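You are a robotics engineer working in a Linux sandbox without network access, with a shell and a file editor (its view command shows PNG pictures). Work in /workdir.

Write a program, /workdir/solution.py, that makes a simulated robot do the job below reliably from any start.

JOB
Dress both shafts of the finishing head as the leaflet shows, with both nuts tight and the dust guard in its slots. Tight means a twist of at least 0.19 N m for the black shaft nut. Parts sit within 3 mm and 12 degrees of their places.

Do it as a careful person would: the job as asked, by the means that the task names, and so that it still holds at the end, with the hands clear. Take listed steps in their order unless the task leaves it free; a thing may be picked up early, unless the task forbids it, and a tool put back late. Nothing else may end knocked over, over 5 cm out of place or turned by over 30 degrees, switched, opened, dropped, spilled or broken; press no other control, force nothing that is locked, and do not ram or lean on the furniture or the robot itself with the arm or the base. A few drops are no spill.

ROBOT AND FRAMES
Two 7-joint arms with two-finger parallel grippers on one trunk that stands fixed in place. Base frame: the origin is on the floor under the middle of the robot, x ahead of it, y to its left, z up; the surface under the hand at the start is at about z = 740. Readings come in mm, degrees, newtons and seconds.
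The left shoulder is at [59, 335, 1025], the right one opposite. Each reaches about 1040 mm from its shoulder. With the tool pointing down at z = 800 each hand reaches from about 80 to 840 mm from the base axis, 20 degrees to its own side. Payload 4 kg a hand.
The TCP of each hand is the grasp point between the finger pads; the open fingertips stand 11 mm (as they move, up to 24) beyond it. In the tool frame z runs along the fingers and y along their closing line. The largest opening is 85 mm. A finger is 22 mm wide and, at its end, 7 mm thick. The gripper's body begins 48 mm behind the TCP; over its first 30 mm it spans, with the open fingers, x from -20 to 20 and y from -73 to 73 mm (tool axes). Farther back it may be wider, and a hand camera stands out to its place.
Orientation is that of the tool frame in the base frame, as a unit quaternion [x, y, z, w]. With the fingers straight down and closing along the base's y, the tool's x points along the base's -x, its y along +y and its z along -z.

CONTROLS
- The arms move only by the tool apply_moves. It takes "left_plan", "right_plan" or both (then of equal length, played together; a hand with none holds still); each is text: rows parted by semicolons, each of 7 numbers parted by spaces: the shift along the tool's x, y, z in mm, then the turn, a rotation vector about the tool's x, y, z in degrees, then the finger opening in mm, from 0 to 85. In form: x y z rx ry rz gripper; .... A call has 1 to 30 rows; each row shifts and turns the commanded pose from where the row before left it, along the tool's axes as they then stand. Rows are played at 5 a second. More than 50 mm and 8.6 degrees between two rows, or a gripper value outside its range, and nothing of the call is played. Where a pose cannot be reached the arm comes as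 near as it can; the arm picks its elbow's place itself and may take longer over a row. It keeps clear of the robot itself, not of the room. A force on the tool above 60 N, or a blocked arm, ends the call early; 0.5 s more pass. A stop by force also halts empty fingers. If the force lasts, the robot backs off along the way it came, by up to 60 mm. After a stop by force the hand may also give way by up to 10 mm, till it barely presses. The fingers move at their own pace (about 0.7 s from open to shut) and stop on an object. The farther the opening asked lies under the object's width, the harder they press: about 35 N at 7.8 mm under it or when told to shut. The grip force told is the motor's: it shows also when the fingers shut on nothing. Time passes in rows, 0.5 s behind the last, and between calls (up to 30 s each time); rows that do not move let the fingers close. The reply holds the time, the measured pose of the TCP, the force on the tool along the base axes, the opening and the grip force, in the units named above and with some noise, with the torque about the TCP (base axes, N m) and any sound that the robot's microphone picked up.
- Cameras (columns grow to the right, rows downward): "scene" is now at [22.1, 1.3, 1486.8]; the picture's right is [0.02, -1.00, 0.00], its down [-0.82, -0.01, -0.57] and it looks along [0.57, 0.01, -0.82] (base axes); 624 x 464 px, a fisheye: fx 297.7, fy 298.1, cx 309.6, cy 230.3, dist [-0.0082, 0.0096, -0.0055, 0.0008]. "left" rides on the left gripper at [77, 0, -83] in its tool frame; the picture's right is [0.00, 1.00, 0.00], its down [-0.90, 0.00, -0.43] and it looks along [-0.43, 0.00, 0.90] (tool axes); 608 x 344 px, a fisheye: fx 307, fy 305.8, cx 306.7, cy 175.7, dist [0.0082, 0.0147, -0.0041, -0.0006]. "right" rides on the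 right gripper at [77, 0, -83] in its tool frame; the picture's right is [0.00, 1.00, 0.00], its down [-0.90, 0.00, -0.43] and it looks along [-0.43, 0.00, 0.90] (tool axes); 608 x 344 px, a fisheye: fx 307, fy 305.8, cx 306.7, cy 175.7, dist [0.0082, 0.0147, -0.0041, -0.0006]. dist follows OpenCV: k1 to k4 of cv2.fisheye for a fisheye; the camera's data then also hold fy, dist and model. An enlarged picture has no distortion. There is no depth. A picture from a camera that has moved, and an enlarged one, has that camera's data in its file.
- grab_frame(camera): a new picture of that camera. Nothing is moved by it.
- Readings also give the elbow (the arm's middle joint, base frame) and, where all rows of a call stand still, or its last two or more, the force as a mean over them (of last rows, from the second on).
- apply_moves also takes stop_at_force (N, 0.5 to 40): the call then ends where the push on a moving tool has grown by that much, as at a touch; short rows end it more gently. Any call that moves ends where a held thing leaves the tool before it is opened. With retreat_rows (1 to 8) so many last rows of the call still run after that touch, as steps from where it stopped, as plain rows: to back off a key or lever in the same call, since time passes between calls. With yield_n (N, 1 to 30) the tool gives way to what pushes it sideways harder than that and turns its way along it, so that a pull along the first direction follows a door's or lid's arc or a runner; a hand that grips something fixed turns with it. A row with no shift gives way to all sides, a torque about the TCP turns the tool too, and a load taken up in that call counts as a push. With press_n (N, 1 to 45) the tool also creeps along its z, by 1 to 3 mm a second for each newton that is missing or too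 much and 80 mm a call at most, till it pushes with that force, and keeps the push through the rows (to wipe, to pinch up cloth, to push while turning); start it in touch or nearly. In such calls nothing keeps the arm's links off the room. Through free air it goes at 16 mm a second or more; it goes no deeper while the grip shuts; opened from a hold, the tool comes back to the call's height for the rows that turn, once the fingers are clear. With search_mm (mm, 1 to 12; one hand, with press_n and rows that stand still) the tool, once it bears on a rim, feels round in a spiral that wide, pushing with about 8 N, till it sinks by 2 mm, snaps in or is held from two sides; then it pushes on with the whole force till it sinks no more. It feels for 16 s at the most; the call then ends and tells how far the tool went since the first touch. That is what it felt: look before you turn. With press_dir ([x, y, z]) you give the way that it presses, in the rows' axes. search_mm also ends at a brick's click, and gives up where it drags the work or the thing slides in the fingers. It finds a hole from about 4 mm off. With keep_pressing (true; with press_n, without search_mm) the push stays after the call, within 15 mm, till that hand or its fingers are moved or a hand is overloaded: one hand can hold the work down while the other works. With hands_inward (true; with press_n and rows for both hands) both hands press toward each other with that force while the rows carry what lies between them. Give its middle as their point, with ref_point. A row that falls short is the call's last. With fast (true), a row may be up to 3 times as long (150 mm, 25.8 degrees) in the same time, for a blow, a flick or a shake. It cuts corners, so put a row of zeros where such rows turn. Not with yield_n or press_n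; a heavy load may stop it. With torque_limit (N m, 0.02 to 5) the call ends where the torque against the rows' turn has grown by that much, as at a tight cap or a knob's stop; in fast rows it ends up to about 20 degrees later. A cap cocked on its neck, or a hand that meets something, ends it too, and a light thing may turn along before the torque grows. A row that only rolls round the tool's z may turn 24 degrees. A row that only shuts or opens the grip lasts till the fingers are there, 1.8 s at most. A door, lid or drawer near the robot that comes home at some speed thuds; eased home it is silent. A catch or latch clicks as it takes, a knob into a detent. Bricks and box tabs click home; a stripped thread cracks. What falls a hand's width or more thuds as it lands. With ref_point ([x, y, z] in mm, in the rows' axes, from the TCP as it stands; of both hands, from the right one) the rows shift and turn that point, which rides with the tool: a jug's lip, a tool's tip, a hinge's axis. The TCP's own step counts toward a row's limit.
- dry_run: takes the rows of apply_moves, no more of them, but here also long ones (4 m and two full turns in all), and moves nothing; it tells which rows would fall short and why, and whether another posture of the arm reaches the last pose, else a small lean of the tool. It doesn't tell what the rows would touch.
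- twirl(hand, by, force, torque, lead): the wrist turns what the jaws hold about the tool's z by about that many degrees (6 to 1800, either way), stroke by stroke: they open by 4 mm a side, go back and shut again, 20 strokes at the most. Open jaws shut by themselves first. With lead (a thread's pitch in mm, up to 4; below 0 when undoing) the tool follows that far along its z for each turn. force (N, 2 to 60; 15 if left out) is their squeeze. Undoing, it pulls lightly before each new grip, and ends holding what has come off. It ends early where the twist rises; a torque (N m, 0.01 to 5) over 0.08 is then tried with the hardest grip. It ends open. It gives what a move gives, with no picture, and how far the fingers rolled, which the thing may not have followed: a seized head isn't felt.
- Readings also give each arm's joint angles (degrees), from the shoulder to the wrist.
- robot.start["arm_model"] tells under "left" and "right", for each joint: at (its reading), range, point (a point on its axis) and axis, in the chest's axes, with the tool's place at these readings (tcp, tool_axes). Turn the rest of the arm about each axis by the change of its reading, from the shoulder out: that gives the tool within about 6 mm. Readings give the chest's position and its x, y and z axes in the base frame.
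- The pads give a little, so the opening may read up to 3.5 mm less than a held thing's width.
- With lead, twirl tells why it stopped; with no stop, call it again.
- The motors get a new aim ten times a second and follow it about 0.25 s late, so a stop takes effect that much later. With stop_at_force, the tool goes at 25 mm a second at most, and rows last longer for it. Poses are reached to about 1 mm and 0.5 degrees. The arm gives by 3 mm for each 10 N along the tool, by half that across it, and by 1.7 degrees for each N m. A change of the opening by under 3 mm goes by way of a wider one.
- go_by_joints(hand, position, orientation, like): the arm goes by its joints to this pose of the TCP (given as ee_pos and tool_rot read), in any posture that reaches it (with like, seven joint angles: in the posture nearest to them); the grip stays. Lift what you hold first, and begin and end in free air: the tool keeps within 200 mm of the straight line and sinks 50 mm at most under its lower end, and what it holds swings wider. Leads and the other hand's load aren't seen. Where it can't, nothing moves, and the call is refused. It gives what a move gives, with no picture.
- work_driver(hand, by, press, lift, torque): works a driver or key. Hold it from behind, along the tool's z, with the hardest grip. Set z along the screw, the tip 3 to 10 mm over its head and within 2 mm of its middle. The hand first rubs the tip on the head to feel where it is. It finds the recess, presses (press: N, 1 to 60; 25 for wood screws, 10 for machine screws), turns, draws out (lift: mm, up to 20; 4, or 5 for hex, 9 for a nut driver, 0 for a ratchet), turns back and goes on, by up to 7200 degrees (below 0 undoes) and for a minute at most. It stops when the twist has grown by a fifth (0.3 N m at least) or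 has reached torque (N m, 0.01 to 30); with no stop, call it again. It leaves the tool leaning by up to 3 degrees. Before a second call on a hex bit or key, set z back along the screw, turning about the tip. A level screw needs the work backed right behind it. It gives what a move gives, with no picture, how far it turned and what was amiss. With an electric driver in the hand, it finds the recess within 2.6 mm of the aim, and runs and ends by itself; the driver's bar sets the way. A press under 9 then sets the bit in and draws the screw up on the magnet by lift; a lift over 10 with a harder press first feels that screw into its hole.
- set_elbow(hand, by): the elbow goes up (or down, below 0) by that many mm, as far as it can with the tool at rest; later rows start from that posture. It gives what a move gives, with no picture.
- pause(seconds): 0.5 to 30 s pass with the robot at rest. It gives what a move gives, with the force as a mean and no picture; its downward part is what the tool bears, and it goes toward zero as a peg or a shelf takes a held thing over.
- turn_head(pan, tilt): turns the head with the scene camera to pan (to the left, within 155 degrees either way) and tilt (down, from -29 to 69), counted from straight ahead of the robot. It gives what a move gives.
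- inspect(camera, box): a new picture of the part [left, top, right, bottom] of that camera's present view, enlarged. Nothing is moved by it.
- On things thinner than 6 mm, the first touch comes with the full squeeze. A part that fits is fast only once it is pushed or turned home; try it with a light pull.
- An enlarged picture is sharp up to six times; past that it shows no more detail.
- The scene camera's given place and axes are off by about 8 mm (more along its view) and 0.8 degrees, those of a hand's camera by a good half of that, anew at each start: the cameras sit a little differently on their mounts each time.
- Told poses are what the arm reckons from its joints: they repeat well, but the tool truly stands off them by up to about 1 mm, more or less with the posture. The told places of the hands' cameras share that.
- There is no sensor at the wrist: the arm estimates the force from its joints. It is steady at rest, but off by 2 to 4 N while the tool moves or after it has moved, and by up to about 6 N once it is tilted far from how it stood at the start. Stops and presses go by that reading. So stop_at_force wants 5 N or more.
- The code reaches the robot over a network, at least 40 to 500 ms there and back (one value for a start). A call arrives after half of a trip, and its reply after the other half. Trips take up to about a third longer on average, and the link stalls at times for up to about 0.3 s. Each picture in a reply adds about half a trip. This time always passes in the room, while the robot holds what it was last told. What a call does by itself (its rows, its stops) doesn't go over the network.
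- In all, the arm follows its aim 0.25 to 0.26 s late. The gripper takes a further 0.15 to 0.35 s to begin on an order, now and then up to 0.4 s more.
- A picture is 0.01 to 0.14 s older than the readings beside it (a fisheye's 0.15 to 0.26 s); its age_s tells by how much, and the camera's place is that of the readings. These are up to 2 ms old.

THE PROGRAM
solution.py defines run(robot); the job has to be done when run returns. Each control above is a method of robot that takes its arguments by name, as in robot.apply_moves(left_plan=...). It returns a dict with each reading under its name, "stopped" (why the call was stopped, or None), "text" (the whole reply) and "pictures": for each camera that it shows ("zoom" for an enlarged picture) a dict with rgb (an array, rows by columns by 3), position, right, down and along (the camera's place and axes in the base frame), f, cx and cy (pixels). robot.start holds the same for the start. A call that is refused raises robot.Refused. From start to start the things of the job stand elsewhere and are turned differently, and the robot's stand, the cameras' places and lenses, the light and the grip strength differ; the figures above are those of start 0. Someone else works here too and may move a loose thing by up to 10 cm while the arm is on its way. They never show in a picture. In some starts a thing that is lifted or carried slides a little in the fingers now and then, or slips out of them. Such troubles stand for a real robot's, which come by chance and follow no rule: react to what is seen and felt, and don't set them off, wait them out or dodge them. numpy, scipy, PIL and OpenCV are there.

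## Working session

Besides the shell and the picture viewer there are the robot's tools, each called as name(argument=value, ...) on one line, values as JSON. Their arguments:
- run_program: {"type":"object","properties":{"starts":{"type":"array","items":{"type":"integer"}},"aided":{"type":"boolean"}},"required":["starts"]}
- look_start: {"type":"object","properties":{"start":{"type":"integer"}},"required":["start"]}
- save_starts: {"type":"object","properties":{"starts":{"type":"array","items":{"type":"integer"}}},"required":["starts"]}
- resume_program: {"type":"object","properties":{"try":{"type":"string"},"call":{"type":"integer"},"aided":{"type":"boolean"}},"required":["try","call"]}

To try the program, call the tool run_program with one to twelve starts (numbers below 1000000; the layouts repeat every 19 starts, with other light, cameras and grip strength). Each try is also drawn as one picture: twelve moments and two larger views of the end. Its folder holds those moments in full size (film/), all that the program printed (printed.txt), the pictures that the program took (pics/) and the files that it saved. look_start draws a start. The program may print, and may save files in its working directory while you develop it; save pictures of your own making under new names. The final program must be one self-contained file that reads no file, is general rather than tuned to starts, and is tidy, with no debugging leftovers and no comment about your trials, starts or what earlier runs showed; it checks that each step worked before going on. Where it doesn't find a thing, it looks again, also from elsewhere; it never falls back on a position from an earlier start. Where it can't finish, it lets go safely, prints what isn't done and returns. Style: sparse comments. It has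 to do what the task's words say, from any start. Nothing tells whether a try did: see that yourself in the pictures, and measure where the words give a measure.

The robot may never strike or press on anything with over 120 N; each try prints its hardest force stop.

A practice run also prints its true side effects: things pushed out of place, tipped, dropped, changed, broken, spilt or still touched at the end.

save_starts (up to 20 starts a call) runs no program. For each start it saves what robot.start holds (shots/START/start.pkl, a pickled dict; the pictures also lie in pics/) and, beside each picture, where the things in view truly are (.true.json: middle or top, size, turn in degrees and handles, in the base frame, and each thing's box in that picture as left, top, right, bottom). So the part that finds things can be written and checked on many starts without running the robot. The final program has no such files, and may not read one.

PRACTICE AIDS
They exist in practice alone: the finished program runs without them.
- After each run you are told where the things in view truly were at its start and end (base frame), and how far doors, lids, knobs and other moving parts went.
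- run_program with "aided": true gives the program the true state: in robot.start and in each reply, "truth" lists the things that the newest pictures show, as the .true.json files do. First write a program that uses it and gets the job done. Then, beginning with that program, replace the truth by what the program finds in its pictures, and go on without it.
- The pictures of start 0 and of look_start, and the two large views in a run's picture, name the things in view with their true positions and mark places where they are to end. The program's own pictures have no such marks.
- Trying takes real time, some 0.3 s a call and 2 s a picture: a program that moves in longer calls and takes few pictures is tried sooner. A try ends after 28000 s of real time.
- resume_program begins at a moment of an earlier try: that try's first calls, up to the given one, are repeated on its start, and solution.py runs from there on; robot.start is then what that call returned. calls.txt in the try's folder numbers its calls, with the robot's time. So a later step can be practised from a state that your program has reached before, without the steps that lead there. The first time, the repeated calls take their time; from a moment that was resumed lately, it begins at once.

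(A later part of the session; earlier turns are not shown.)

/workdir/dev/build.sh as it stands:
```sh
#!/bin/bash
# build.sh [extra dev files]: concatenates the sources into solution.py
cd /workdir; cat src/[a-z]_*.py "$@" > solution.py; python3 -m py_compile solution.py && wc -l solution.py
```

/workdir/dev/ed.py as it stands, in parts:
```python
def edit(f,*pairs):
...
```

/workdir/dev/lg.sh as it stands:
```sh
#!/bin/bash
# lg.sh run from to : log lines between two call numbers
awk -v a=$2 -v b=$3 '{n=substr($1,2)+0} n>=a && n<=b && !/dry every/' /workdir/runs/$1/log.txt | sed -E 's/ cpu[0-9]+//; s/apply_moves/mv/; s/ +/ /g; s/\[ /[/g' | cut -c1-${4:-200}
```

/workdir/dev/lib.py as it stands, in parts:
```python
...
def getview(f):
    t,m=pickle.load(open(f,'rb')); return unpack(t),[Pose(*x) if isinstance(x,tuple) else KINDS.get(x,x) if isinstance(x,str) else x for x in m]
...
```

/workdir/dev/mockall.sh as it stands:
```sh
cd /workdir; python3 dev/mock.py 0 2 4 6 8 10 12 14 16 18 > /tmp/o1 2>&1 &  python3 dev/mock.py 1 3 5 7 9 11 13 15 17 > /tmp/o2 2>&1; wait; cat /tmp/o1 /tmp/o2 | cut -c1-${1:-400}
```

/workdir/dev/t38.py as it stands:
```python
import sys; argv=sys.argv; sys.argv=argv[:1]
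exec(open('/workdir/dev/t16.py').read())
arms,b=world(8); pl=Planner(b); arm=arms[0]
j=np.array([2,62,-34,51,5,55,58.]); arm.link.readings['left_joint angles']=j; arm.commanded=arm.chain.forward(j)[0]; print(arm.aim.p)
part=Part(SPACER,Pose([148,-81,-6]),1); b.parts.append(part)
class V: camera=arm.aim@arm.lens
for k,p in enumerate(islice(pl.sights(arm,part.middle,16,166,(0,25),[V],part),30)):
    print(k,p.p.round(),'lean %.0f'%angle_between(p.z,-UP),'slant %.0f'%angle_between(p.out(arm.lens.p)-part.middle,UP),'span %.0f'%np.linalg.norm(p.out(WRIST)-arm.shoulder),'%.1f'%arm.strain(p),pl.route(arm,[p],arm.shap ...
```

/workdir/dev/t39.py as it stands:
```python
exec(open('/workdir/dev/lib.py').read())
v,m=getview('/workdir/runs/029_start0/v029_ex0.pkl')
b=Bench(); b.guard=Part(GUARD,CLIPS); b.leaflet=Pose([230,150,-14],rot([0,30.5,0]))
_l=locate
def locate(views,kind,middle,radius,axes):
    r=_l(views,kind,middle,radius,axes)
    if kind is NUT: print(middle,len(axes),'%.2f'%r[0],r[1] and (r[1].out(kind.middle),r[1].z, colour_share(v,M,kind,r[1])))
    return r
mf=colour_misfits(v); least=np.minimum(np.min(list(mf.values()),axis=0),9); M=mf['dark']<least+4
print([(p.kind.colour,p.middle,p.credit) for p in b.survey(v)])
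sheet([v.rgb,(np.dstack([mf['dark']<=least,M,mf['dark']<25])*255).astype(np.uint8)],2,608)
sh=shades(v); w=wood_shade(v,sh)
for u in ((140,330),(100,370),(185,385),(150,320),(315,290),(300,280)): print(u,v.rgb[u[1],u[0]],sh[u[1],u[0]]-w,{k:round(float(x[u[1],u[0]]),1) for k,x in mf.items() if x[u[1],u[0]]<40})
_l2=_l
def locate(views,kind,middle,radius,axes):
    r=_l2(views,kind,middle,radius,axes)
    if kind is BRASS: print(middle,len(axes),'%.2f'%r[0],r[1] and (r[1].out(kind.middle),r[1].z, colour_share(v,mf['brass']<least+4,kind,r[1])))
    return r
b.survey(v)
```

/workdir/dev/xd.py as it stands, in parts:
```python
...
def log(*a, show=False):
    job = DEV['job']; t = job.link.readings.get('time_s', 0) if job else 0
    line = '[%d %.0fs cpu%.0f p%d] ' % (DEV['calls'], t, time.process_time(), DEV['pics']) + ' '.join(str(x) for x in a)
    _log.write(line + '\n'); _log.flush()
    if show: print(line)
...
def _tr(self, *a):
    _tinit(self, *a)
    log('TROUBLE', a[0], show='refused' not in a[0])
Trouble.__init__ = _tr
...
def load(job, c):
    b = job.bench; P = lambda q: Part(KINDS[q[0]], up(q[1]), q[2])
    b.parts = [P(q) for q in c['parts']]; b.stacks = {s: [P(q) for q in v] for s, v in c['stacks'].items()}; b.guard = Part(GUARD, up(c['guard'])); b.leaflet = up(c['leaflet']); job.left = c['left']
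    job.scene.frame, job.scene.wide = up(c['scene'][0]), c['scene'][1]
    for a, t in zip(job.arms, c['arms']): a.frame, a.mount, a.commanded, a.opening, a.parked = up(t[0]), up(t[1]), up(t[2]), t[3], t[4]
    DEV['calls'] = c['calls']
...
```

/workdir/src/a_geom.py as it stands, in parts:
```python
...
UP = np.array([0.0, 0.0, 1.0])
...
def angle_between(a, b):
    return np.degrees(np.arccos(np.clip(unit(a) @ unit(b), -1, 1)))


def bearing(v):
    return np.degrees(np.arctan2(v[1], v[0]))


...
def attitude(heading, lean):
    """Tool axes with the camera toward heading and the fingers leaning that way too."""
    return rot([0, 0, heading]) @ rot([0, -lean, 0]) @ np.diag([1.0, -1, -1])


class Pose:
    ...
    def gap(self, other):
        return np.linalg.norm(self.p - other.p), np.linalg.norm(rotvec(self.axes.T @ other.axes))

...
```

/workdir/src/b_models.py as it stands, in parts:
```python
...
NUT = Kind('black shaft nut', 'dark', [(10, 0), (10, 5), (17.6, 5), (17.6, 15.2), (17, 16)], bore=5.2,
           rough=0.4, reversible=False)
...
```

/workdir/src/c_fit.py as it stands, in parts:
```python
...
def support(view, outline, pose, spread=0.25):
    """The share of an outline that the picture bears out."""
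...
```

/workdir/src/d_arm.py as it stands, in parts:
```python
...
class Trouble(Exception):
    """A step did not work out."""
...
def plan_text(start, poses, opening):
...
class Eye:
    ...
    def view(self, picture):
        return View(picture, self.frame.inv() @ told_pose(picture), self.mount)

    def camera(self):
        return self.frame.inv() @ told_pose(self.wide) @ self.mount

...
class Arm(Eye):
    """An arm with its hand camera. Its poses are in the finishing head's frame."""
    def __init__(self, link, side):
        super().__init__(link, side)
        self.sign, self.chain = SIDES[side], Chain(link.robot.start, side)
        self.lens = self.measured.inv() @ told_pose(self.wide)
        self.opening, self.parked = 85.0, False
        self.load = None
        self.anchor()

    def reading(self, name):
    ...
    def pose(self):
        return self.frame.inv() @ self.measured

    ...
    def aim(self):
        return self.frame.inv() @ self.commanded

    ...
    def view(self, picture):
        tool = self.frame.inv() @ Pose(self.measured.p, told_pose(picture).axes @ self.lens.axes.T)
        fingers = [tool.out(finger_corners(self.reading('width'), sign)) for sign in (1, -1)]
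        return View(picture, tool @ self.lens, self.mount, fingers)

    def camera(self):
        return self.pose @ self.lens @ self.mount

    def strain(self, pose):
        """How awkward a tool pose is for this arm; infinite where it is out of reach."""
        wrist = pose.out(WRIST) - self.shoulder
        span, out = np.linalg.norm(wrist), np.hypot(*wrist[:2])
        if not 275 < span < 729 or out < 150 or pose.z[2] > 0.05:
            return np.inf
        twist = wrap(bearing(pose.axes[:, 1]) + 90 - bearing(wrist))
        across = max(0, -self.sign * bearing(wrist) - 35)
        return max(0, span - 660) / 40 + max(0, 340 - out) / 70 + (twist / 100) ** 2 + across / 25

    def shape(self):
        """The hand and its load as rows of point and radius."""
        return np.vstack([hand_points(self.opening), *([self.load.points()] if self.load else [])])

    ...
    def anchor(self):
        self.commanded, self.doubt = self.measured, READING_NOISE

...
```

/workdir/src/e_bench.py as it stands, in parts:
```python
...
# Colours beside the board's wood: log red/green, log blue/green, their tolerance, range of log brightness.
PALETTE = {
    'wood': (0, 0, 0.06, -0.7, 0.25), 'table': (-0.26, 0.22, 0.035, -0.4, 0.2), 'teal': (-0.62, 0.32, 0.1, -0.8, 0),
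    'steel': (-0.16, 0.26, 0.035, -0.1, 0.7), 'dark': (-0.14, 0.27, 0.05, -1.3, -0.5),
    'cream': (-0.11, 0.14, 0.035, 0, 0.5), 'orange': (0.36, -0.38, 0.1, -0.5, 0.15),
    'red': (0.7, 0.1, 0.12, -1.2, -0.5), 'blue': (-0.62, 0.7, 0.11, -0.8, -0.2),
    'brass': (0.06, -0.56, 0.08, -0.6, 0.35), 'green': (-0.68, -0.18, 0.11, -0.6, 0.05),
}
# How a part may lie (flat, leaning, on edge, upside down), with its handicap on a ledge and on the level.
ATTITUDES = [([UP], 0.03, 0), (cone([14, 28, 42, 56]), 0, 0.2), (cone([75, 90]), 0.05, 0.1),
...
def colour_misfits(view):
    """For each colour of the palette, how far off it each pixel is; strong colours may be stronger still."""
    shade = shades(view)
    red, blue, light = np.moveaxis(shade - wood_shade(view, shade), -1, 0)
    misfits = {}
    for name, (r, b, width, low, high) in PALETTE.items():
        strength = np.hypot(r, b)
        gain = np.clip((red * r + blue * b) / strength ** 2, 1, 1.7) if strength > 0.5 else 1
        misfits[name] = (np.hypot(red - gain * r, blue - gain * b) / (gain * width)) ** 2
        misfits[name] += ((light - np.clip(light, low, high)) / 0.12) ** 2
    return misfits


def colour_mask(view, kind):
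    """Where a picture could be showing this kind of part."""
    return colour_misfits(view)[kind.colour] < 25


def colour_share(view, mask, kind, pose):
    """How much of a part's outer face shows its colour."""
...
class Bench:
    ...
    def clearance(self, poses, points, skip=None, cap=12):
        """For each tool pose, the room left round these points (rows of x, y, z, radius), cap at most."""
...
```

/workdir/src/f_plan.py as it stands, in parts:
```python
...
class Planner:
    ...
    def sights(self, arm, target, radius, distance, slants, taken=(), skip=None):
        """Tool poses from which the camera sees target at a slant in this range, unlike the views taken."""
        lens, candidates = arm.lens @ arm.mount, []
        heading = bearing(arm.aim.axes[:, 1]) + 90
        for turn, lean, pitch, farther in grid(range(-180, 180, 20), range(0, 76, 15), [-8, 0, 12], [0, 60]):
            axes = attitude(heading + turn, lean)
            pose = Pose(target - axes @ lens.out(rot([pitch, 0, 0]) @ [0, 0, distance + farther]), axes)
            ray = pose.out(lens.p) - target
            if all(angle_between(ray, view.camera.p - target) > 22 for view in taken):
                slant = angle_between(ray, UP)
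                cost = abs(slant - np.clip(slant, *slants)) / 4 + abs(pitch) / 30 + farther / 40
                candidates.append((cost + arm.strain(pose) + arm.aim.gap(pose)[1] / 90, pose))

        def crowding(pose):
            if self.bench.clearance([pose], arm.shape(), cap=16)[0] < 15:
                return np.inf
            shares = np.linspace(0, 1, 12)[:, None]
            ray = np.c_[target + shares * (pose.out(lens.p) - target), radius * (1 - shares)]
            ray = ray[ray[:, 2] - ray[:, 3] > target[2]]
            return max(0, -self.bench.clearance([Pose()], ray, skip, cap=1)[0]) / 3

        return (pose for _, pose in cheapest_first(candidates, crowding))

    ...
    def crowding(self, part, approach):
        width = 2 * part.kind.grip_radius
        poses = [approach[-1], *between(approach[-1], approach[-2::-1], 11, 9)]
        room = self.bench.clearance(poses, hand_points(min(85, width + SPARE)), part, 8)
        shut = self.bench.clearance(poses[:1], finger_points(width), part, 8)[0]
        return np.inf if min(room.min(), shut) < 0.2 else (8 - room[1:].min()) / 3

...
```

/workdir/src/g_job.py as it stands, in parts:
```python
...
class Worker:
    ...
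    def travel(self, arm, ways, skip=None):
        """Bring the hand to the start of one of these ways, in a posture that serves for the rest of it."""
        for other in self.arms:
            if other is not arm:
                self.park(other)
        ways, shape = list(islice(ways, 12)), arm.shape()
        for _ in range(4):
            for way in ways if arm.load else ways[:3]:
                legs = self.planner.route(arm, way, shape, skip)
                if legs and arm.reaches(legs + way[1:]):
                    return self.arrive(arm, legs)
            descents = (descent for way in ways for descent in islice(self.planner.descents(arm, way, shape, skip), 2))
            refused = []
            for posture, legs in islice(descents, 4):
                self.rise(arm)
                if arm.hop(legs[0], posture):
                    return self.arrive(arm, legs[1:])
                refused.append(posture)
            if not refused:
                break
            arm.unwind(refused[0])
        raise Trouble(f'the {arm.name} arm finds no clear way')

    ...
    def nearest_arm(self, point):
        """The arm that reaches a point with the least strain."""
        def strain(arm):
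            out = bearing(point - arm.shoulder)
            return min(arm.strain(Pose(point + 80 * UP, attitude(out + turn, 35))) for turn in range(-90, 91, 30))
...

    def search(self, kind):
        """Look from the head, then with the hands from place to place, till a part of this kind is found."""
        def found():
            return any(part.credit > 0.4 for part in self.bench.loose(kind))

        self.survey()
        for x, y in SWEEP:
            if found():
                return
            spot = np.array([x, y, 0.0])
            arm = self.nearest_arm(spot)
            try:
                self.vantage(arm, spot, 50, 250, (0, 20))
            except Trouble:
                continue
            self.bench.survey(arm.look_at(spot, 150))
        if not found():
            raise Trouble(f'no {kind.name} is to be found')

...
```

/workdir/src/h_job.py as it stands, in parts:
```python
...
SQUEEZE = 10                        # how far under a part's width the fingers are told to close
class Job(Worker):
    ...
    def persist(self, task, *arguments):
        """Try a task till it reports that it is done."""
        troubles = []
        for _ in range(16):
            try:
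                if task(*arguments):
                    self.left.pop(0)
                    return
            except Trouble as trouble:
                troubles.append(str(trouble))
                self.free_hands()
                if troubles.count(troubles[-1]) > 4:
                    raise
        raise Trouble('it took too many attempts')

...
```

```bash
cd /workdir; python3 - <<'E'
import sys; sys.path.insert(0,'dev')
from ed import edit
edit('e_bench.py', ("PALETTE = {", "# How a part may lie"), '''PALETTE = [
    ('wood', 0, 0, 0.06, -0.7, 0.25), ('table', -0.26, 0.22, 0.035, -0.4, 0.2), ('teal', -0.62, 0.32, 0.1, -0.8, 0),
    ('steel', -0.16, 0.26, 0.035, -0.1, 0.7), ('cream', -0.11, 0.14, 0.035, 0, 0.5),
    ('dark', -0.14, 0.27, 0.05, -1.3, -0.5), ('dark', -0.07, 0.12, 0.05, -1.7, -1.2),
    ('brass', 0.06, -0.56, 0.08, -0.6, 0.35), ('brass', -0.1, -0.3, 0.08, 0.5, 0.9),
    ('orange', 0.36, -0.38, 0.1, -0.5, 0.15), ('red', 0.7, 0.1, 0.12, -1.2, -0.5),
    ('blue', -0.62, 0.7, 0.11, -0.8, -0.2), ('green', -0.68, -0.18, 0.11, -0.6, 0.05),
]
''',
("    for name, (r, b, width, low, high) in PALETTE.items():", "    return misfits"),
'''    for name, r, b, width, low, high in PALETTE:
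        strength = np.hypot(r, b)
        gain = np.clip((red * r + blue * b) / strength ** 2, 1, 1.7) if strength > 0.5 else 1
        misfit = (np.hypot(red - gain * r, blue - gain * b) / (gain * width)) ** 2
        misfit += ((light - np.clip(light, low, high)) / 0.12) ** 2
        misfits[name] = np.minimum(misfits.get(name, np.inf), misfit)
''')
edit('d_arm.py', "        self.load = None\n        self.anchor()", "        self.load = None\n        self.setbacks = 0           # how often it found no way in the present step\n        self.anchor()",
"        return max(0, span - 660) / 40 + max(0, 340 - out) / 70 + (twist / 100) ** 2 + across / 25",
"        return max(0, span - 660) / 40 + max(0, 340 - out) / 70 + (twist / 100) ** 2 + across / 25 + self.setbacks")
edit('g_job.py', "        raise Trouble(f'the {arm.name} arm finds no clear way')", "        arm.setbacks += 1.5\n        raise Trouble(f'the {arm.name} arm finds no clear way')",
("        def strain(arm):", "    def search("), '''        def strain(arm, lean):
            out = bearing(point - arm.shoulder)
            poses = [Pose(point + 80 * UP, attitude(out + turn, lean)) for turn in range(-90, 91, 30)]
            return min(arm.setbacks + lean / 3, *map(arm.strain, poses))
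        return min(self.arms, key=lambda arm: strain(arm, 35) + strain(arm, 15) / 3 + 0.3 * arm.parked)

''')
edit('h_job.py', "        troubles = []\n        for _ in range(16):", "        troubles = []\n        for arm in self.arms:\n            arm.setbacks = 0\n        for _ in range(16):")
edit('f_plan.py', ("            if all(angle_between(ray, view.camera.p - target) > 22", "        def crowding(pose):\n            if self.bench.clearance([pose], arm.shape()"),
'''            slant = angle_between(ray, UP)
            cost = abs(slant - np.clip(slant, *slants)) / 4 + abs(pitch) / 30 + farther / 40
            cost += sum(max(0, 25 - angle_between(ray, view.camera.p - target)) / 2 for view in taken)
            candidates.append((cost + arm.strain(pose) + arm.aim.gap(pose)[1] / 90, pose))

''')
E
python3 dev/t38.py | head -14;  python3 dev/t39.py | grep "^\[("; cat > dev/t40.py <<'E'
exec(open('/workdir/dev/lib.py').read())
S={}
for f in sorted(glob.glob('/workdir/runs/02[4-9]*/v*_ex1.pkl')+glob.glob('/workdir/runs/02[4-9]*/v*_seat.pkl')):
    v,m=getview(f)
    if m[1] and support(v,m[0].round_outline,m[1])>0.5: S.setdefault((m[0].name,f[-7:-4]),[]).append((round(float(colour_share(v,colour_mask(v,m[0]),m[0],m[1])),2),f[14:-4]))
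for k,s in sorted(S.items()): print(k,len(s),sorted(s)[:3])
E
python3 dev/t40.py
```

```text
[119.26   3.   120.77]
0 [115. -32. 125.] lean 15 slant 2 span 698 1.1 True True
[('blue', array([-151.2 ,  373.08,   12.  ]), np.float64(0.529953358014236)), ('brass', array([-12.86, 310.36,   9.  ]), np.float64(0.823061040012233)), ('steel', array([-18.97, 184.74,   5.  ]), np.float64(0.562829815469345)), ('steel', array([-178.7 ,  206.39,   -2.  ]), np.float64(0.6583952247844493)), ('dark', array([-93.25, 156.06,   8.  ]), np.float64(0.7573706187225117)), ('dark', array([-57.86, 239.3 ,  18.  ]), np.float64(0.6033480026008629))]
('black bristle wheel', 'eat') 12 [(0.97, '024_start3/v038_seat'), (1.0, '024_start0/v037_seat'), (1.0, '024_start30/v037_seat')]
('black bristle wheel', 'ex1') 13 [(1.0, '024_start0/v035_ex1'), (1.0, '024_start3/v036_ex1'), (1.0, '024_start30/v035_ex1')]
('black shaft nut', 'eat') 72 [(1.0, '024_start0/v083_seat'), (1.0, '024_start0/v084_seat'), (1.0, '024_start0/v085_seat')]
('black shaft nut', 'ex1') 44 [(1.0, '024_start0/v081_ex1'), (1.0, '024_start0/v088_ex1'), (1.0, '024_start3/v080_ex1')]
('blue scouring drum', 'eat') 11 [(0.9, '025_start15/v056_seat'), (0.9, '027_start5/v052_seat'), (0.9, '027_start9/v050_seat')]
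('blue scouring drum', 'ex1') 11 [(1.0, '024_start0/v047_ex1'), (1.0, '024_start3/v048_ex1'), (1.0, '024_start30/v049_ex1')]
('brass edge burnisher', 'eat') 10 [(0.9, '024_start0/v065_seat'), (0.9, '024_start3/v066_seat'), (0.9, '024_start30/v079_seat')]
('brass edge burnisher', 'ex1') 11 [(1.0, '024_start0/v063_ex1'), (1.0, '024_start3/v064_ex1'), (1.0, '024_start30/v077_ex1')]
('green felt wheel', 'eat') 10 [(0.86, '025_start12/v076_seat'), (0.87, '024_start0/v069_seat'), (0.87, '024_start30/v083_seat')]
('green felt wheel', 'ex1') 8 [(0.94, '027_start6/v069_ex1'), (1.0, '024_start0/v067_ex1'), (1.0, '024_start30/v081_ex1')]
('orange spacer', 'eat') 44 [(0.77, '025_start12/v068_seat'), (0.77, '027_start8/v063_seat'), (0.77, '027_start9/v060_seat')]
('orange spacer', 'ex1') 66 [(1.0, '024_start0/v039_ex1'), (1.0, '024_start0/v043_ex1'), (1.0, '024_start0/v055_ex1')]
('red scouring drum', 'eat') 12 [(0.87, '024_start36/v033_seat'), (0.87, '027_start6/v033_seat'), (0.89, '025_start12/v038_seat')]
('red scouring drum', 'ex1') 10 [(1.0, '024_start0/v031_ex1'), (1.0, '024_start3/v032_ex1'), (1.0, '024_start30/v031_ex1')]
('steel flange', 'eat') 42 [(1.0, '024_start0/v025_seat'), (1.0, '024_start0/v029_seat'), (1.0, '024_start0/v073_seat')]
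('steel flange', 'ex1') 54 [(1.0, '024_start0/v023_ex1'), (1.0, '024_start0/v027_ex1'), (1.0, '024_start0/v071_ex1')]
('white cloth mop', 'eat') 11 [(0.98, '027_start6/v055_seat'), (1.0, '024_start0/v053_seat'), (1.0, '024_start3/v054_seat')]
('white cloth mop', 'ex1') 12 [(1.0, '024_start0/v051_ex1'), (1.0, '024_start3/v052_ex1'), (1.0, '024_start30/v053_ex1')]
```

```bash
cd /workdir; grep -l "survey" dev/t*.py; for f in $(grep -l "\.survey(" dev/t*.py); do echo "== $f"; head -c 900 $f; done; ls runs/*/survey.pkl | wc -l
```

```text
dev/t39.py
dev/t9.py
== dev/t39.py
exec(open('/workdir/dev/lib.py').read())
v,m=getview('/workdir/runs/029_start0/v029_ex0.pkl')
b=Bench(); b.guard=Part(GUARD,CLIPS); b.leaflet=Pose([230,150,-14],rot([0,30.5,0]))
_l=locate
def locate(views,kind,middle,radius,axes):
    r=_l(views,kind,middle,radius,axes)
    if kind is NUT: print(middle,len(axes),'%.2f'%r[0],r[1] and (r[1].out(kind.middle),r[1].z, colour_share(v,M,kind,r[1])))
    return r
mf=colour_misfits(v); least=np.minimum(np.min(list(mf.values()),axis=0),9); M=mf['dark']<least+4
print([(p.kind.colour,p.middle,p.credit) for p in b.survey(v)])
sheet([v.rgb,(np.dstack([mf['dark']<=least,M,mf['dark']<25])*255).astype(np.uint8)],2,608)
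sh=shades(v); w=wood_shade(v,sh)
for u in ((140,330),(100,370),(185,385),(150,320),(315,290),(300,280)): print(u,v.rgb[u[1],u[0]],sh[u[1],u[0]]-w,{k:round(float(x[u[1],u[0]]),1) for k,x in mf.items() if x[u[1],u[0]]<40})
_l2=_l
def locate(== dev/t9.py
exec(open('/workdir/dev/lib.py').read())
def report(b,D,tag):
    out=[];errs=[]
    used=set()
    for k,p,tilt,t in D['parts']:
        c=[q for q in b.loose(k) if np.linalg.norm(q.middle-p)<30]
        if not c: out.append('MISS %s %s tilt %d'%(k.name,p,tilt)); continue
        q=c[0]; used.add(q); e=q.middle-p; tl=angle_between(q.pose.z,UP); tl=min(tl,180-tl) if k.reversible else tl; errs.append(np.linalg.norm(e))
        if np.linalg.norm(e)>6 or abs(tl-tilt)>8 or q.credit<.5: out.append('%s %s e=%s tilt %d/%d cr %.2f'%(k.name,p,e.round(),tl,tilt,q.credit))
    out+=['extra %s %s %.2f'%(q.kind.name,q.middle.round(),q.credit) for q in b.parts if q not in used and (q.credit<.6 or q.kind is not NUT)]
    print(tag,len(b.parts),'median err %.1f'%np.median(errs),*out,sep=' | ')
for s in map(int,sys.argv[1:]):
    D=registered(s); b=Bench(); b.guard=Pose([107,0,0]); t=time.time(); b.leafl11
```

```bash
cd /workdir; cat dev/t9.py | tail -8; ls runs/*/survey.pkl
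```

```text
    print(tag,len(b.parts),'median err %.1f'%np.median(errs),*out,sep=' | ')
for s in map(int,sys.argv[1:]):
    D=registered(s); b=Bench(); b.guard=Pose([107,0,0]); t=time.time(); b.leaflet=find_leaflet(D['leaf'])
    print('==',s,end=' ')
    for v in D['scene']: b.survey(v)
    report(b,D,'scene %.1fs'%(time.time()-t)); b.parts=[]; t=time.time()
    for v in D['left']+D['right']: b.survey(v)
    report(b,D,'hand %.1fs'%(time.time()-t))
runs/014_start4/survey.pkl
runs/014_start5/survey.pkl
runs/015_start0/survey.pkl
runs/015_start1/survey.pkl
runs/015_start10/survey.pkl
runs/015_start2/survey.pkl
runs/015_start3/survey.pkl
runs/015_start6/survey.pkl
runs/015_start7/survey.pkl
runs/015_start8/survey.pkl
runs/015_start9/survey.pkl
```

```bash
cd /workdir; sed -i 's/b.guard=Pose(\[107,0,0\])/b.guard=Part(GUARD,CLIPS)/' dev/t9.py; (python3 dev/t9.py 0 1 2 3 4 5 > /tmp/o1 2>&1 & python3 dev/t9.py 6 7 8 9 10 > /tmp/o2 2>&1; wait); cat /tmp/o1 /tmp/o2 | cut -c1-330
```

```text
== 0 scene 10.0s | 16 | median err 0.7 | steel flange [-176.  -22.   -1.] e=[-1.  0.  3.] tilt 31/21 cr 0.76 | steel flange [-178.  206.   -2.] e=[-1.  1.  4.] tilt 31/20 cr 0.70 | MISS white cloth mop [ 199. -115.    1.] tilt 0 | orange spacer [ 154. -318.    1.] e=[-15.   7.  15.] tilt 89/90 cr 0.66 | extra white cloth mop [ 1
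hand 6.8s | 16 | median err 0.7
== 1 scene 11.7s | 16 | median err 0.4 | orange spacer [ 192. -111.   -8.] e=[0. 0. 0.] tilt 0/0 cr 0.47
hand 8.2s | 15 | median err 1.7 | steel flange [-133.  197.    4.] e=[0. 0. 4.] tilt 9/0 cr 0.67 | MISS white cloth mop [-115. -387.   10.] tilt 11
== 2 scene 14.8s | 16 | median err 0.7 | black shaft nut [-173.  -78.   -2.] e=[ 1. -2.  0.] tilt 32/24 cr 0.72
hand 10.1s | 16 | median err 1.0
== 3 scene 6.7s | 16 | median err 0.6
hand 9.9s | 16 | median err 0.4
== 4 scene 8.8s | 15 | median err 1.0 | orange spacer [ 166. -184.   -8.] e=[-15.   3.  14.] tilt 1/0 cr 0.76 | MISS orange spacer [164. -93.  -8.] tilt 0
hand 7.9s | 15 | median err 0.4 | MISS white cloth mop [-125. -384.   10.] tilt 12
== 5 scene 8.9s | 16 | median err 0.5
hand 9.2s | 16 | median err 0.6
== 6 scene 11.4s | 16 | median err 0.5 | steel flange [-177.  -46.   -1.] e=[-1. -0.  2.] tilt 29/20 cr 0.75 | steel flange [-177.   41.   -2.] e=[-1. -0.  3.] tilt 28/20 cr 0.77
hand 9.8s | 16 | median err 0.7
== 7 scene 10.9s | 16 | median err 1.0
hand 13.4s | 15 | median err 0.7 | MISS white cloth mop [-147. -367.   14.] tilt 16
== 8 scene 9.7s | 15 | median err 0.5
hand 10.1s | 16 | median err 0.5 | steel flange [-133.   37.    4.] e=[-0. -1.  7.] tilt 17/0 cr 0.60 | extra orange spacer [149. -81.   0.] 0.72
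== 9 scene 7.4s | 16 | median err 0.5
hand 9.7s | 16 | median err 1.0
== 10 scene 8.5s | 16 | median err 0.3
hand 7.2s | 16 | median err 1.0
```

```bash
cd /workdir; cat > dev/xc.py <<'E'

# forced drops, to practise the recovery
CH={'p':0.3,'armed':False,'used':False,'rng':None,'broken':set()}
_play=Arm.play
def play(self,poses,**o):
    if CH['armed'] and self.load and not o and len(poses)>5 and abs(abs(poses[-1].p[1])-68)<25 and abs(poses[-1].p[0])<25 and poses[-1].p[2]<280:
        CH['armed']=False; CH['used']=True
        k=int(CH['rng'].integers(len(poses)//3,min(len(poses),27))) if len(poses)<60 else 20
        rows=[self.frame@p for p in poses[:k+3]]
        text=plan_text(self.commanded,rows,self.opening).split(';')+['0 0 0 0 0 0 0']*(k+3-len(rows))
        text=[t if i<k else t.rsplit(' ',1)[0]+' %.1f'%(self.opening+SQUEEZE+5) for i,t in enumerate(text)]
        self.link('apply_moves',**{self.name+'_plan':';'.join(text)}); self.anchor()
        log('DROP',self.load.kind.name,self.pose.p,show=True)
        return dict(_play(self,[self.aim]),stopped='dev drop')
    return _play(self,poses,**o)
Arm.play=play
_hover=Job.hover
def hover(self,arm,side):
    if CH['rng'] is None: CH['rng']=np.random.default_rng(int(abs(arm.frame.p[0])*1000))
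    CH['armed']=not CH['used'] and CH['rng'].random()<CH['p']
    try: _hover(self,arm,side)
    finally: CH['armed']=False
Job.hover=hover
_p2=Job.persist
def persist2(self,task,*a):
    CH['used']=False
    if a and a[0] is NUT and a[1] in CH['broken']: self.left.pop(0); return
    try: _p2(self,task,*a)
    except Trouble:
        log('GAVE UP',self.left.pop(0),show=True); self.offered=False; CH['broken'].update(a[1:])
        for q in self.bench.parts:
            if q.dropped: q.dropped=False; q.failed+=[Pose()]*5
    if CH['used']: log('recovered?',show=True)
Job.persist=persist2
E
sed -i "s/    log('TROUBLE', a\[0\], show='refused' not in a\[0\])/    log('TROUBLE', a[0], show='refused' not in a[0] and 'did not arrive: dev' not in a[0])/" dev/xd.py
bash dev/build.sh dev/xd.py dev/xc.py; (bash dev/mockall.sh > /tmp/mock.txt 2>&1 &)
```

```text
2128 solution.py
```

run_program(starts=[8,4,15,1], aided=true)

```text
start 8: the program ran to its end; ended at 1937 s after 960 calls; force stops 0; side effects: none; picture: runs/030_start8/film.png
truly, at the start (base frame, mm): steel flange middle [543.0, 212.0, 758.0], turned 95.0 degrees; red scouring drum middle [629.0, 304.0, 770.0], turned -7.0 degrees; orange spacer middle [589.0, -138.0, 760.0], turned -71.0 degrees; blue scouring drum middle [501.0, 359.0, 770.0], turned -79.0 degrees; orange spacer middle [532.0, -163.0, 760.0], turned 140.0 degrees; brass edge burnisher middle [590.0, 386.0, 761.0], turned 172.0 degrees; steel flange middle [451.0, 227.0, 757.0], turned -177.0 degrees; steel flange middle [482.0, 57.0, 758.0], turned -180.0 degrees; black bristle wheel middle [765.0, -264.0, 768.0], turned 17.0 degrees; white cloth mop middle [465.0, -311.0, 769.0], turned 61.0 degrees; orange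 spacer middle [622.0, -255.0, 760.0], turned 71.0 degrees; green felt wheel middle [432.0, -151.0, 763.0], turned 175.0 degrees; steel flange middle [729.0, 220.0, 758.0], turned -19.0 degrees; yellow dust guard middle [722.0, 20.0, 806.0], turned -90.0 degrees; black shaft nut middle [416.0, 140.0, 748.0], turned 23.0 degrees; black shaft nut middle [424.0, -19.0, 748.0], turned -77.0 degrees
truly, at the end (base frame, mm): steel flange middle [615.0, -47.0, 798.0], turned 51.0 degrees; red scouring drum middle [615.0, 89.0, 819.0], turned 0.0 degrees; orange spacer middle [614.0, -47.0, 841.0], turned -45.0 degrees; blue scouring drum middle [615.0, 89.0, 863.0], turned 179.0 degrees; orange spacer middle [615.0, 89.0, 885.0], turned 178.0 degrees; brass edge burnisher middle [615.0, 89.0, 900.0], turned 180.0 degrees; steel flange middle [614.0, 88.0, 913.0], turned 78.0 degrees; steel flange middle [615.0, -48.0, 921.0], turned -179.0 degrees; black bristle wheel middle [615.0, -48.0, 819.0], turned 90.0 degrees; orange spacer middle [615.0, -47.0, 883.0], turned -159.0 degrees; white cloth mop middle [615.0, -48.0, 862.0], turned 90.0 degrees; orange spacer middle [615.0, 88.0, 841.0], turned 113.0 degrees; green felt wheel middle [615.0, -48.0, 902.0], turned -90.0 degrees; steel flange middle [615.0, 88.0, 798.0], turned -30.0 degrees; yellow dust guard middle [674.0, 21.0, 816.0], turned -90.0 degrees; black shaft nut middle [615.0, -48.0, 935.0], turned -158.0 degrees
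[239 389s cpu38 p43] DROP orange spacer [ -31.9 -163.1  253.5]
[242 393s cpu38 p43] TROUBLE the orange spacer slipped out of the fingers
[286 462s cpu45 p50] recovered?
[395 648s cpu82 p64] dragplan [148.9 -81.6   0.3] ('right', 0.0, array([ 0.1,  0.8, -0.6]), array([ 0.4, -0.6, -0.7]), array([ 37.6, -13.7,  -7.5]))
[453 767s cpu94 p70] DROP brass edge burnisher [ -7.2 108.2 236.7]
[456 770s cpu94 p70] TROUBLE the brass edge burnisher slipped out of the fingers
[500 848s cpu106 p77] recovered?
[539 907s cpu113 p83] TROUBLE the steel flange is not where it was
[622 1028s cpu125 p97] DROP black shaft nut [-66.   85.4 199.4]
[625 1031s cpu125 p97] TROUBLE the black shaft nut slipped out of the fingers
[715 1326s cpu143 p109] recovered?
The finishing head is dressed.
[960 1937s cpu167 p138] end

start 4: the program ran to its end; ended at 2043 s after 1131 calls; force stops 0; side effects: finisher nut0 on the floor; picture: runs/030_start4/film.png
truly, at the start (base frame, mm): steel flange middle [509.0, -138.0, 758.0], turned 76.0 degrees; red scouring drum middle [749.0, 197.0, 770.0], turned 3.0 degrees; orange spacer middle [549.0, -64.0, 760.0], turned -172.0 degrees; blue scouring drum middle [538.0, 344.0, 766.0], turned -135.0 degrees; orange spacer middle [660.0, -262.0, 760.0], turned 141.0 degrees; brass edge burnisher middle [657.0, 323.0, 763.0], turned -6.0 degrees; steel flange middle [540.0, 191.0, 758.0], turned 47.0 degrees; steel flange middle [674.0, 145.0, 758.0], turned 163.0 degrees; black bristle wheel middle [765.0, -321.0, 770.0], turned 154.0 degrees; orange spacer middle [831.0, -214.0, 746.0], turned -90.0 degrees; white cloth mop middle [540.0, -414.0, 764.0], turned 40.0 degrees; orange spacer middle [829.0, -123.0, 746.0], turned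 -42.0 degrees; green felt wheel middle [543.0, -265.0, 768.0], turned 116.0 degrees; steel flange middle [524.0, 84.0, 758.0], turned 120.0 degrees; yellow dust guard middle [772.0, -30.0, 806.0], turned -90.0 degrees; black shaft nut middle [495.0, -63.0, 755.0], turned -168.0 degrees
truly, at the end (base frame, mm): steel flange middle [666.0, 38.0, 913.0], turned 112.0 degrees; red scouring drum middle [665.0, 39.0, 819.0], turned -2.0 degrees; orange spacer middle [664.0, -98.0, 841.0], turned 179.0 degrees; blue scouring drum middle [665.0, 39.0, 863.0], turned 90.0 degrees; orange spacer middle [665.0, 38.0, 885.0], turned 163.0 degrees; brass edge burnisher middle [665.0, 38.0, 900.0], turned 1.0 degrees; steel flange middle [665.0, -97.0, 921.0], turned -13.0 degrees; steel flange middle [665.0, 39.0, 798.0], turned 154.0 degrees; black bristle wheel middle [664.0, -97.0, 819.0], turned 180.0 degrees; orange spacer middle [665.0, 39.0, 841.0], turned -72.0 degrees; white cloth mop middle [664.0, -98.0, 862.0], turned 90.0 degrees; green felt wheel middle [665.0, -98.0, 902.0], turned 90.0 degrees; steel flange middle [665.0, -98.0, 798.0], turned 91.0 degrees; yellow dust guard middle [734.0, -33.0, 806.0], turned -90.0 degrees; black shaft nut middle [280.0, -81.0, 8.0], turned -153.0 degrees; black shaft nut middle [665.0, 38.0, 927.0], turned 162.0 degrees
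[84 136s cpu19 p23] TROUBLE the steel flange slipped out of the fingers
[165 274s cpu31 p33] DROP red scouring drum [ -4.6  68.8 243. ]
[168 278s cpu31 p33] TROUBLE the red scouring drum slipped out of the fingers
[172 282s cpu32 p34] recovered?
[280 454s cpu46 p48] DROP blue scouring drum [-28.3 135.1 225.1]
[283 458s cpu46 p48] TROUBLE the blue scouring drum slipped out of the fingers
[323 513s cpu52 p55] recovered?
[392 630s cpu92 p65] dragplan [163.9 -93.2  -6.5] ('right', 0.0, array([ 0.3,  0.8, -0.6]), array([ 0.3, -0.6, -0.7]), array([ 30.6, -25.7,   0. ]))
[409 683s cpu113 p67] dragplan [168.  -95.3  -8. ] ('right', 0.0, array([ 0.2,  0.6, -0.7]), array([ 0.2, -0.8, -0.6]), array([  6.9, -39.4,  -0. ]))
[529 896s cpu128 p81] DROP steel flange [ -4.8  70.8 227.5]
[532 899s cpu128 p81] TROUBLE the steel flange slipped out of the fingers
[536 905s cpu129 p82] recovered?
[544 922s cpu139 p84] TROUBLE the steel flange is not where it was
[596 1012s cpu146 p90] DROP black shaft nut [ -4.1  65.8 231.2]
[599 1016s cpu146 p90] TROUBLE the black shaft nut slipped out of the fingers
[619 1048s cpu157 p95] TROUBLE the black shaft nut is not where it was
[695 1330s cpu165 p104] recovered?
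[714 1359s cpu172 p111] TROUBLE the black shaft nut is not where it was
[793 1489s cpu179 p127] TROUBLE no black shaft nut is to be found
[872 1618s cpu187 p143] TROUBLE no black shaft nut is to be found
[951 1746s cpu195 p159] TROUBLE no black shaft nut is to be found
[1030 1870s cpu202 p175] TROUBLE no black shaft nut is to be found
[1109 1997s cpu209 p191] TROUBLE no black shaft nut is to be found
[1109 1997s cpu209 p191] GAVE UP the black shaft nut on the right shaft
The finishing head is dressed.
[1131 2042s cpu212 p194] end

start 15: the program ran to its end; ended at 1438 s after 668 calls; force stops 0; side effects: none; picture: runs/030_start15/film.png
truly, at the start (base frame, mm): steel flange middle [279.0, 68.0, 744.0], turned 36.0 degrees; red scouring drum middle [535.0, 324.0, 770.0], turned -177.0 degrees; orange spacer middle [323.0, -346.0, 760.0], turned -108.0 degrees; blue scouring drum middle [333.0, 322.0, 770.0], turned 66.0 degrees; orange spacer middle [262.0, -189.0, 746.0], turned 78.0 degrees; brass edge burnisher middle [424.0, 300.0, 763.0], turned 135.0 degrees; steel flange middle [270.0, 153.0, 744.0], turned 57.0 degrees; steel flange middle [452.0, 180.0, 758.0], turned -90.0 degrees; black bristle wheel middle [615.0, -337.0, 768.0], turned -131.0 degrees; orange spacer middle [568.0, -160.0, 760.0], turned 3.0 degrees; white cloth mop middle [452.0, -409.0, 765.0], turned -19.0 degrees; orange spacer middle [471.0, -283.0, 760.0], turned -123.0 degrees; green felt wheel middle [360.0, -210.0, 768.0], turned -55.0 degrees; steel flange middle [573.0, 122.0, 758.0], turned 10.0 degrees; yellow dust guard middle [572.0, -30.0, 806.0], turned -90.0 degrees; black shaft nut middle [387.0, 175.0, 762.0], turned 117.0 degrees
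truly, at the end (base frame, mm): steel flange middle [464.0, -98.0, 889.0], turned -12.0 degrees; red scouring drum middle [465.0, 38.0, 819.0], turned -180.0 degrees; orange spacer middle [465.0, -98.0, 851.0], turned -80.0 degrees; blue scouring drum middle [465.0, 38.0, 863.0], turned 1.0 degrees; orange spacer middle [465.0, 39.0, 885.0], turned -115.0 degrees; brass edge burnisher middle [465.0, 38.0, 900.0], turned 90.0 degrees; steel flange middle [465.0, 39.0, 913.0], turned -44.0 degrees; steel flange middle [464.0, -98.0, 798.0], turned -58.0 degrees; black bristle wheel middle [271.0, -73.0, 757.0], turned -69.0 degrees; orange spacer middle [465.0, 38.0, 841.0], turned -10.0 degrees; white cloth mop middle [465.0, -97.0, 830.0], turned 0.0 degrees; orange spacer middle [465.0, -98.0, 809.0], turned -120.0 degrees; green felt wheel middle [465.0, -98.0, 871.0], turned 1.0 degrees; steel flange middle [466.0, 38.0, 798.0], turned -20.0 degrees; yellow dust guard middle [524.0, -30.0, 816.0], turned -90.0 degrees; black shaft nut middle [465.0, 38.0, 927.0], turned 99.0 degrees
[54 92s cpu4 p16] TROUBLE the right arm finds no clear way
[177 341s cpu37 p35] DROP black bristle wheel [ -2.1 -74.4 258.1]
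[180 345s cpu37 p35] TROUBLE the black bristle wheel slipped out of the fingers
[202 399s cpu53 p40] TROUBLE the black bristle wheel is not where it was
[217 431s cpu64 p46] dragplan [-194.2  -43.5    2.7] None
[217 431s cpu64 p46] TROUBLE the black bristle wheel cannot be gripped where it lies
[227 452s cpu67 p48] dragplan [-194.1  -43.5    2.7] None
[227 452s cpu67 p48] TROUBLE the black bristle wheel cannot be gripped where it lies
[235 463s cpu70 p50] dragplan [-193.9  -43.4    2.7] None
[235 463s cpu70 p50] TROUBLE the black bristle wheel cannot be gripped where it lies
[243 475s cpu73 p52] dragplan [-193.7  -43.6    2.9] None
[243 475s cpu73 p52] TROUBLE the black bristle wheel cannot be gripped where it lies
[251 486s cpu76 p54] dragplan [-193.9  -43.5    2.8] None
[251 486s cpu76 p54] TROUBLE the black bristle wheel cannot be gripped where it lies
[251 486s cpu76 p54] GAVE UP the black bristle wheel on the right shaft
[251 486s cpu76 p54] recovered?
[396 768s cpu105 p72] DROP orange spacer [-42.5  29.2 210.8]
[399 772s cpu105 p72] TROUBLE the orange spacer slipped out of the fingers
[443 868s cpu121 p79] recovered?
[588 1147s cpu148 p97] DROP steel flange [  1.  -67.7 233.9]
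[591 1152s cpu148 p97] TROUBLE the steel flange slipped out of the fingers
[595 1155s cpu148 p98] recovered?
The finishing head is dressed.
[668 1437s cpu156 p109] end

start 1: the program ran to its end; ended at 2974 s after 1620 calls; force stops 0; side effects: finisher flange00 on the floor; finisher guard is still touched; picture: runs/030_start1/film.png
truly, at the start (base frame, mm): steel flange middle [485.0, 118.0, 758.0], turned 169.0 degrees; red scouring drum middle [717.0, 295.0, 770.0], turned 11.0 degrees; orange spacer middle [634.0, -360.0, 746.0], turned 2.0 degrees; blue scouring drum middle [439.0, 362.0, 765.0], turned 41.0 degrees; orange spacer middle [639.0, -146.0, 760.0], turned -52.0 degrees; brass edge burnisher middle [606.0, 301.0, 763.0], turned -106.0 degrees; steel flange middle [482.0, 217.0, 758.0], turned -107.0 degrees; steel flange middle [605.0, 204.0, 758.0], turned 136.0 degrees; black bristle wheel middle [767.0, -271.0, 768.0], turned -126.0 degrees; orange spacer middle [518.0, 48.0, 760.0], turned 163.0 degrees; white cloth mop middle [500.0, -367.0, 764.0], turned -24.0 degrees; orange spacer middle [807.0, -91.0, 746.0], turned 167.0 degrees; green felt wheel middle [506.0, -185.0, 768.0], turned 37.0 degrees; steel flange middle [706.0, 189.0, 758.0], turned 81.0 degrees; yellow dust guard middle [722.0, 20.0, 806.0], turned -90.0 degrees; black shaft nut middle [415.0, 47.0, 748.0], turned -76.0 degrees
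truly, at the end (base frame, mm): steel flange middle [-2040.0, 1365.0, 30.0], turned -88.0 degrees; red scouring drum middle [648.0, 85.0, 819.0], turned 0.0 degrees; orange spacer middle [646.0, -50.0, 883.0], turned 105.0 degrees; blue scouring drum middle [648.0, 85.0, 863.0], turned 0.0 degrees; orange spacer middle [648.0, 85.0, 885.0], turned -55.0 degrees; brass edge burnisher middle [647.0, 85.0, 900.0], turned 90.0 degrees; steel flange middle [647.0, 85.0, 913.0], turned -135.0 degrees; steel flange middle [647.0, -50.0, 798.0], turned 135.0 degrees; black bristle wheel middle [647.0, -51.0, 819.0], turned -1.0 degrees; orange spacer middle [648.0, 85.0, 841.0], turned 150.0 degrees; white cloth mop middle [646.0, -51.0, 862.0], turned 89.0 degrees; green felt wheel middle [646.0, -51.0, 903.0], turned 89.0 degrees; steel flange middle [648.0, 86.0, 798.0], turned 61.0 degrees; yellow dust guard middle [705.0, 16.0, 817.0], turned -91.0 degrees; black shaft nut middle [415.0, 47.0, 748.0], turned -76.0 degrees; black shaft nut middle [648.0, 85.0, 927.0], turned 28.0 degrees
 328s cpu62 p39] recovered?
[205 351s cpu65 p41] DROP red scouring drum [ -1.   75.1 255.1]
[208 355s cpu65 p41] TROUBLE the red scouring drum slipped out of the fingers
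[228 388s cpu80 p46] TROUBLE the red scouring drum is not where it was
[263 449s cpu89 p54] recovered?
[284 484s cpu92 p56] DROP black bristle wheel [ -5.6 -71.6 287.5]
[287 488s cpu92 p56] TROUBLE the black bristle wheel slipped out of the fingers
[352 597s cpu103 p65] recovered?
[398 670s cpu112 p71] DROP orange spacer [-11.2 -74.5 233.9]
[401 674s cpu112 p71] TROUBLE the orange spacer slipped out of the fingers
[407 686s cpu113 p72] recovered?
[487 835s cpu130 p82] DROP orange spacer [ -5.6  63.3 229.5]
[490 839s cpu130 p82] TROUBLE the orange spacer slipped out of the fingers
[494 843s cpu130 p83] recovered?
[502 860s cpu141 p85] TROUBLE the orange spacer is not where it was
[552 962s cpu150 p91] DROP brass edge burnisher [ -6.3  93.  241.2]
[555 965s cpu150 p91] TROUBLE the brass edge burnisher slipped out of the fingers
[584 1011s cpu162 p96] TROUBLE the brass edge burnisher slipped out of the fingers
[612 1050s cpu165 p100] recovered?
[630 1072s cpu166 p102] DROP green felt wheel [ -88.4 -171.2  259.1]
[633 1075s cpu166 p102] TROUBLE the green felt wheel slipped out of the fingers
[679 1145s cpu171 p109] recovered?
[747 1293s cpu179 p117] TROUBLE the steel flange sits askew in the fingers
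[787 1364s cpu188 p122] DROP steel flange [-57.5 -41.8 215.1]
[790 1367s cpu188 p122] TROUBLE the steel flange slipped out of the fingers
[812 1404s cpu200 p127] TROUBLE the steel flange is not where it was
[891 1528s cpu210 p143] TROUBLE no steel flange is to be found
[970 1645s cpu219 p159] TROUBLE no steel flange is to be found
[1049 1758s cpu228 p175] TROUBLE no steel flange is to be found
[1128 1873s cpu237 p191] TROUBLE no steel flange is to be found
[1207 1987s cpu246 p207] TROUBLE no steel flange is to be found
[1207 1987s cpu246 p207] GAVE UP the steel flange on the right shaft
[1207 1987s cpu246 p207] recovered?
[1227 2013s cpu247 p209] TROUBLE the black shaft nut slipped out of the fingers
[1572 2822s cpu276 p252] TROUBLE the dust guard does not go into its slots
[1596 2903s cpu279 p256] TROUBLE the dust guard does not go into its slots
[1596 2903s cpu279 p256] GAVE UP the dust guard in its slots
[1620 2974s cpu281 p260] TROUBLE the dust guard does not go into its slots
Stopped because the dust guard does not go into its slots.
The finishing head is dressed.
[1620 2974s cpu281 p260] end
```

```bash
cd /workdir; cat /tmp/mock.txt | cut -c1-160; bash dev/lg.sh 030_start4 1109 1131 220
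```

```text
0 cpu 36 sim 855 short 0 hops 3 relay-dark guard right lean 10 y 0
2 cpu 43 sim 889 short 13 hops 6 relay-dark guard right lean 20 y 17
4 cpu 80 sim 920 short 5 hops 8 drag guard right lean 30 y 17
6 cpu 76 sim 897 short 18 hops 7 relay-dark guard right lean 10 y 0
8 cpu 97 sim 903 short 31 hops 7 drag guard left lean 20 y -0
10 cpu 31 sim 880 short 0 hops 5 guard right lean 20 y 17
no park
12 cpu 70 sim 870 short 35 hops 10 [travel<calibrate<prepare: left arm finds no clear way] drag guard right lean 10 y 0
14 cpu 71 sim 921 short 0 hops 8 drag relay-dark guard right lean 10 y 0
16 cpu 48 sim 968 short 7 hops 12 relay-dark guard right lean 0 y 0
18 cpu 53 sim 901 short 5 hops 6 relay-dark guard right lean 10 y 0
1 cpu 40 sim 901 short 0 hops 9 relay-dark guard left lean 20 y -0
3 cpu 48 sim 962 short 0 hops 11 relay-dark guard right lean 0 y 0
5 cpu 45 sim 906 short 0 hops 10 [travel<calibrate<prepare: right arm finds no clear way] guard right lean 0 y 0
7 cpu 47 sim 912 short 4 hops 9 relay-dark guard right lean 10 y 0
9 cpu 75 sim 903 short 0 hops 3 [travel<calibrate<prepare: right arm finds no clear way] relay-dark guard right lean 0 y 0
11 cpu 78 sim 869 short 0 hops 3 drag relay-dark guard right lean 10 y 0
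13 cpu 34 sim 861 short 0 hops 8 guard right lean 0 y 0
no park
15 cpu 48 sim 981 short 4 hops 13 [travel<calibrate<prepare: right arm finds no clear way] relay-dark guard right lean 0 y 0
17 cpu 67 sim 938 short 2 hops 6 drag relay-dark guard right lean 30 y 34
[1109 1997s p191] TROUBLE no black shaft nut is to be found
[1109 1997s p191] GAVE UP the black shaft nut on the right shaft
[1109 1997s p191] ===== the dust guard in its slots
[1111 2000s p191] mv r [-71.4 -392. 320.1] F [1.1 0. -1.9] w 85.1 0.2 j [20 8 23 111 35 23 -51] 
[1112 2004s p191] go_by_joints r [-234.2 -690.6 330.9] F [0.1 2.5 -1.7] w 85.1 0.1 j [-45 14 3 89 -2 52 3] 
[1113 2004s p192] guard [106.8 -0.1 -0.6] [0.1 0.6 0.1] guess [106.8 -0.1 -0.7] 0.89
[1114 2010s p192] go_by_joints r [-47. -48.7 340. ] F [1. -0.4 0. ] w 85.1 0.0 j [8 34 -4 58 -27 80 82] 
[1115 2013s p192] mv r [99.6 16.2 148.3] F [-1.1 -0.8 0.1] w 36.4 0.1 j [12 70 -4 20 -25 81 80] 
[1117 2017s p192] mv r {'stop_at_force': 7} [101.5 17.3 107.4] F [0.4 -0.4 0.1] w 36.4 0.0 j [12 72 -4 24 -25 76 82] 
[1118 2018s p192] mv r [101.4 16.3 107.4] F [0. 0.6 0.5] w 4.8 41.7 j [12 72 -4 24 -25 76 82] 
[1119 2020s p192] mv r [100.5 16.6 127.1] F [0.3 1. -2.7] w 4.8 40.9 j [12 71 -4 22 -25 78 81] 
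[1120 2022s p192] mv r [61.6 15.7 146.9] F [4.4 0.4 -2.8] w 5.3 41.3 j [12 62 -6 37 -25 73 82] 
[1122 2023s p193] guard [62.9 1.1 32.7] [-0.7 -0.7 0.2] guess [62.9 -0.7 37.9] 0.64
[1123 2024s p193] mv r [59.5 13.5 148.7] F [4.4 0. -2.9] w 5.6 42.2 j [11 62 -6 39 -26 73 83] 
[1124 2026s p193] mv r {'stop_at_force': 6} [61. 13.4 136.4] F [4.6 0.8 0.2] w 5.3 41.4 j [11 63 -6 39 -25 72 84] stopped in row 5 (right hand): the force on the tool changed by as much as 
[1125 2033s p193] mv r {'press_n': 8, 'press_dir': [-0.5159, -0.0, 0.8566], 'search_mm': 3} [66.7 10.1 122. ] F [1.7 -1.2 -0.6] w 5.3 41.6 j [11 66 -6 35 -25 74 82] stopped in row 2 (right hand): it sank and bears again,
[1126 2034s p193] mv r [66.8 10.1 122.1] F [1. 0.5 -1.7] w 14.0 0.0 j [11 66 -6 35 -25 74 82] 
[1127 2036s p193] mv r [66.2 10.2 161.8] F [2. -1.7 1.4] w 14.0 0.1 j [11 64 -6 30 -25 79 80] 
[1129 2038s p193] mv r [-6.2 -23.1 340.3] F [0.1 -0.1 -0.8] w 14.0 0.1 j [9 46 -8 36 -24 91 74] 
[1130 2042s p193] go_by_joints r [-235.1 -690.6 330.9] F [-0.1 1.8 -1. ] w 14.0 0.1 j [-47 14 1 89 -2 52 3] 
[1131 2042s p194] guard [59. 0. 9.4] [0.3 -0.1 -0.1] guess [59. 0. 9.] 0.95
[1131 2042s p194] end
```

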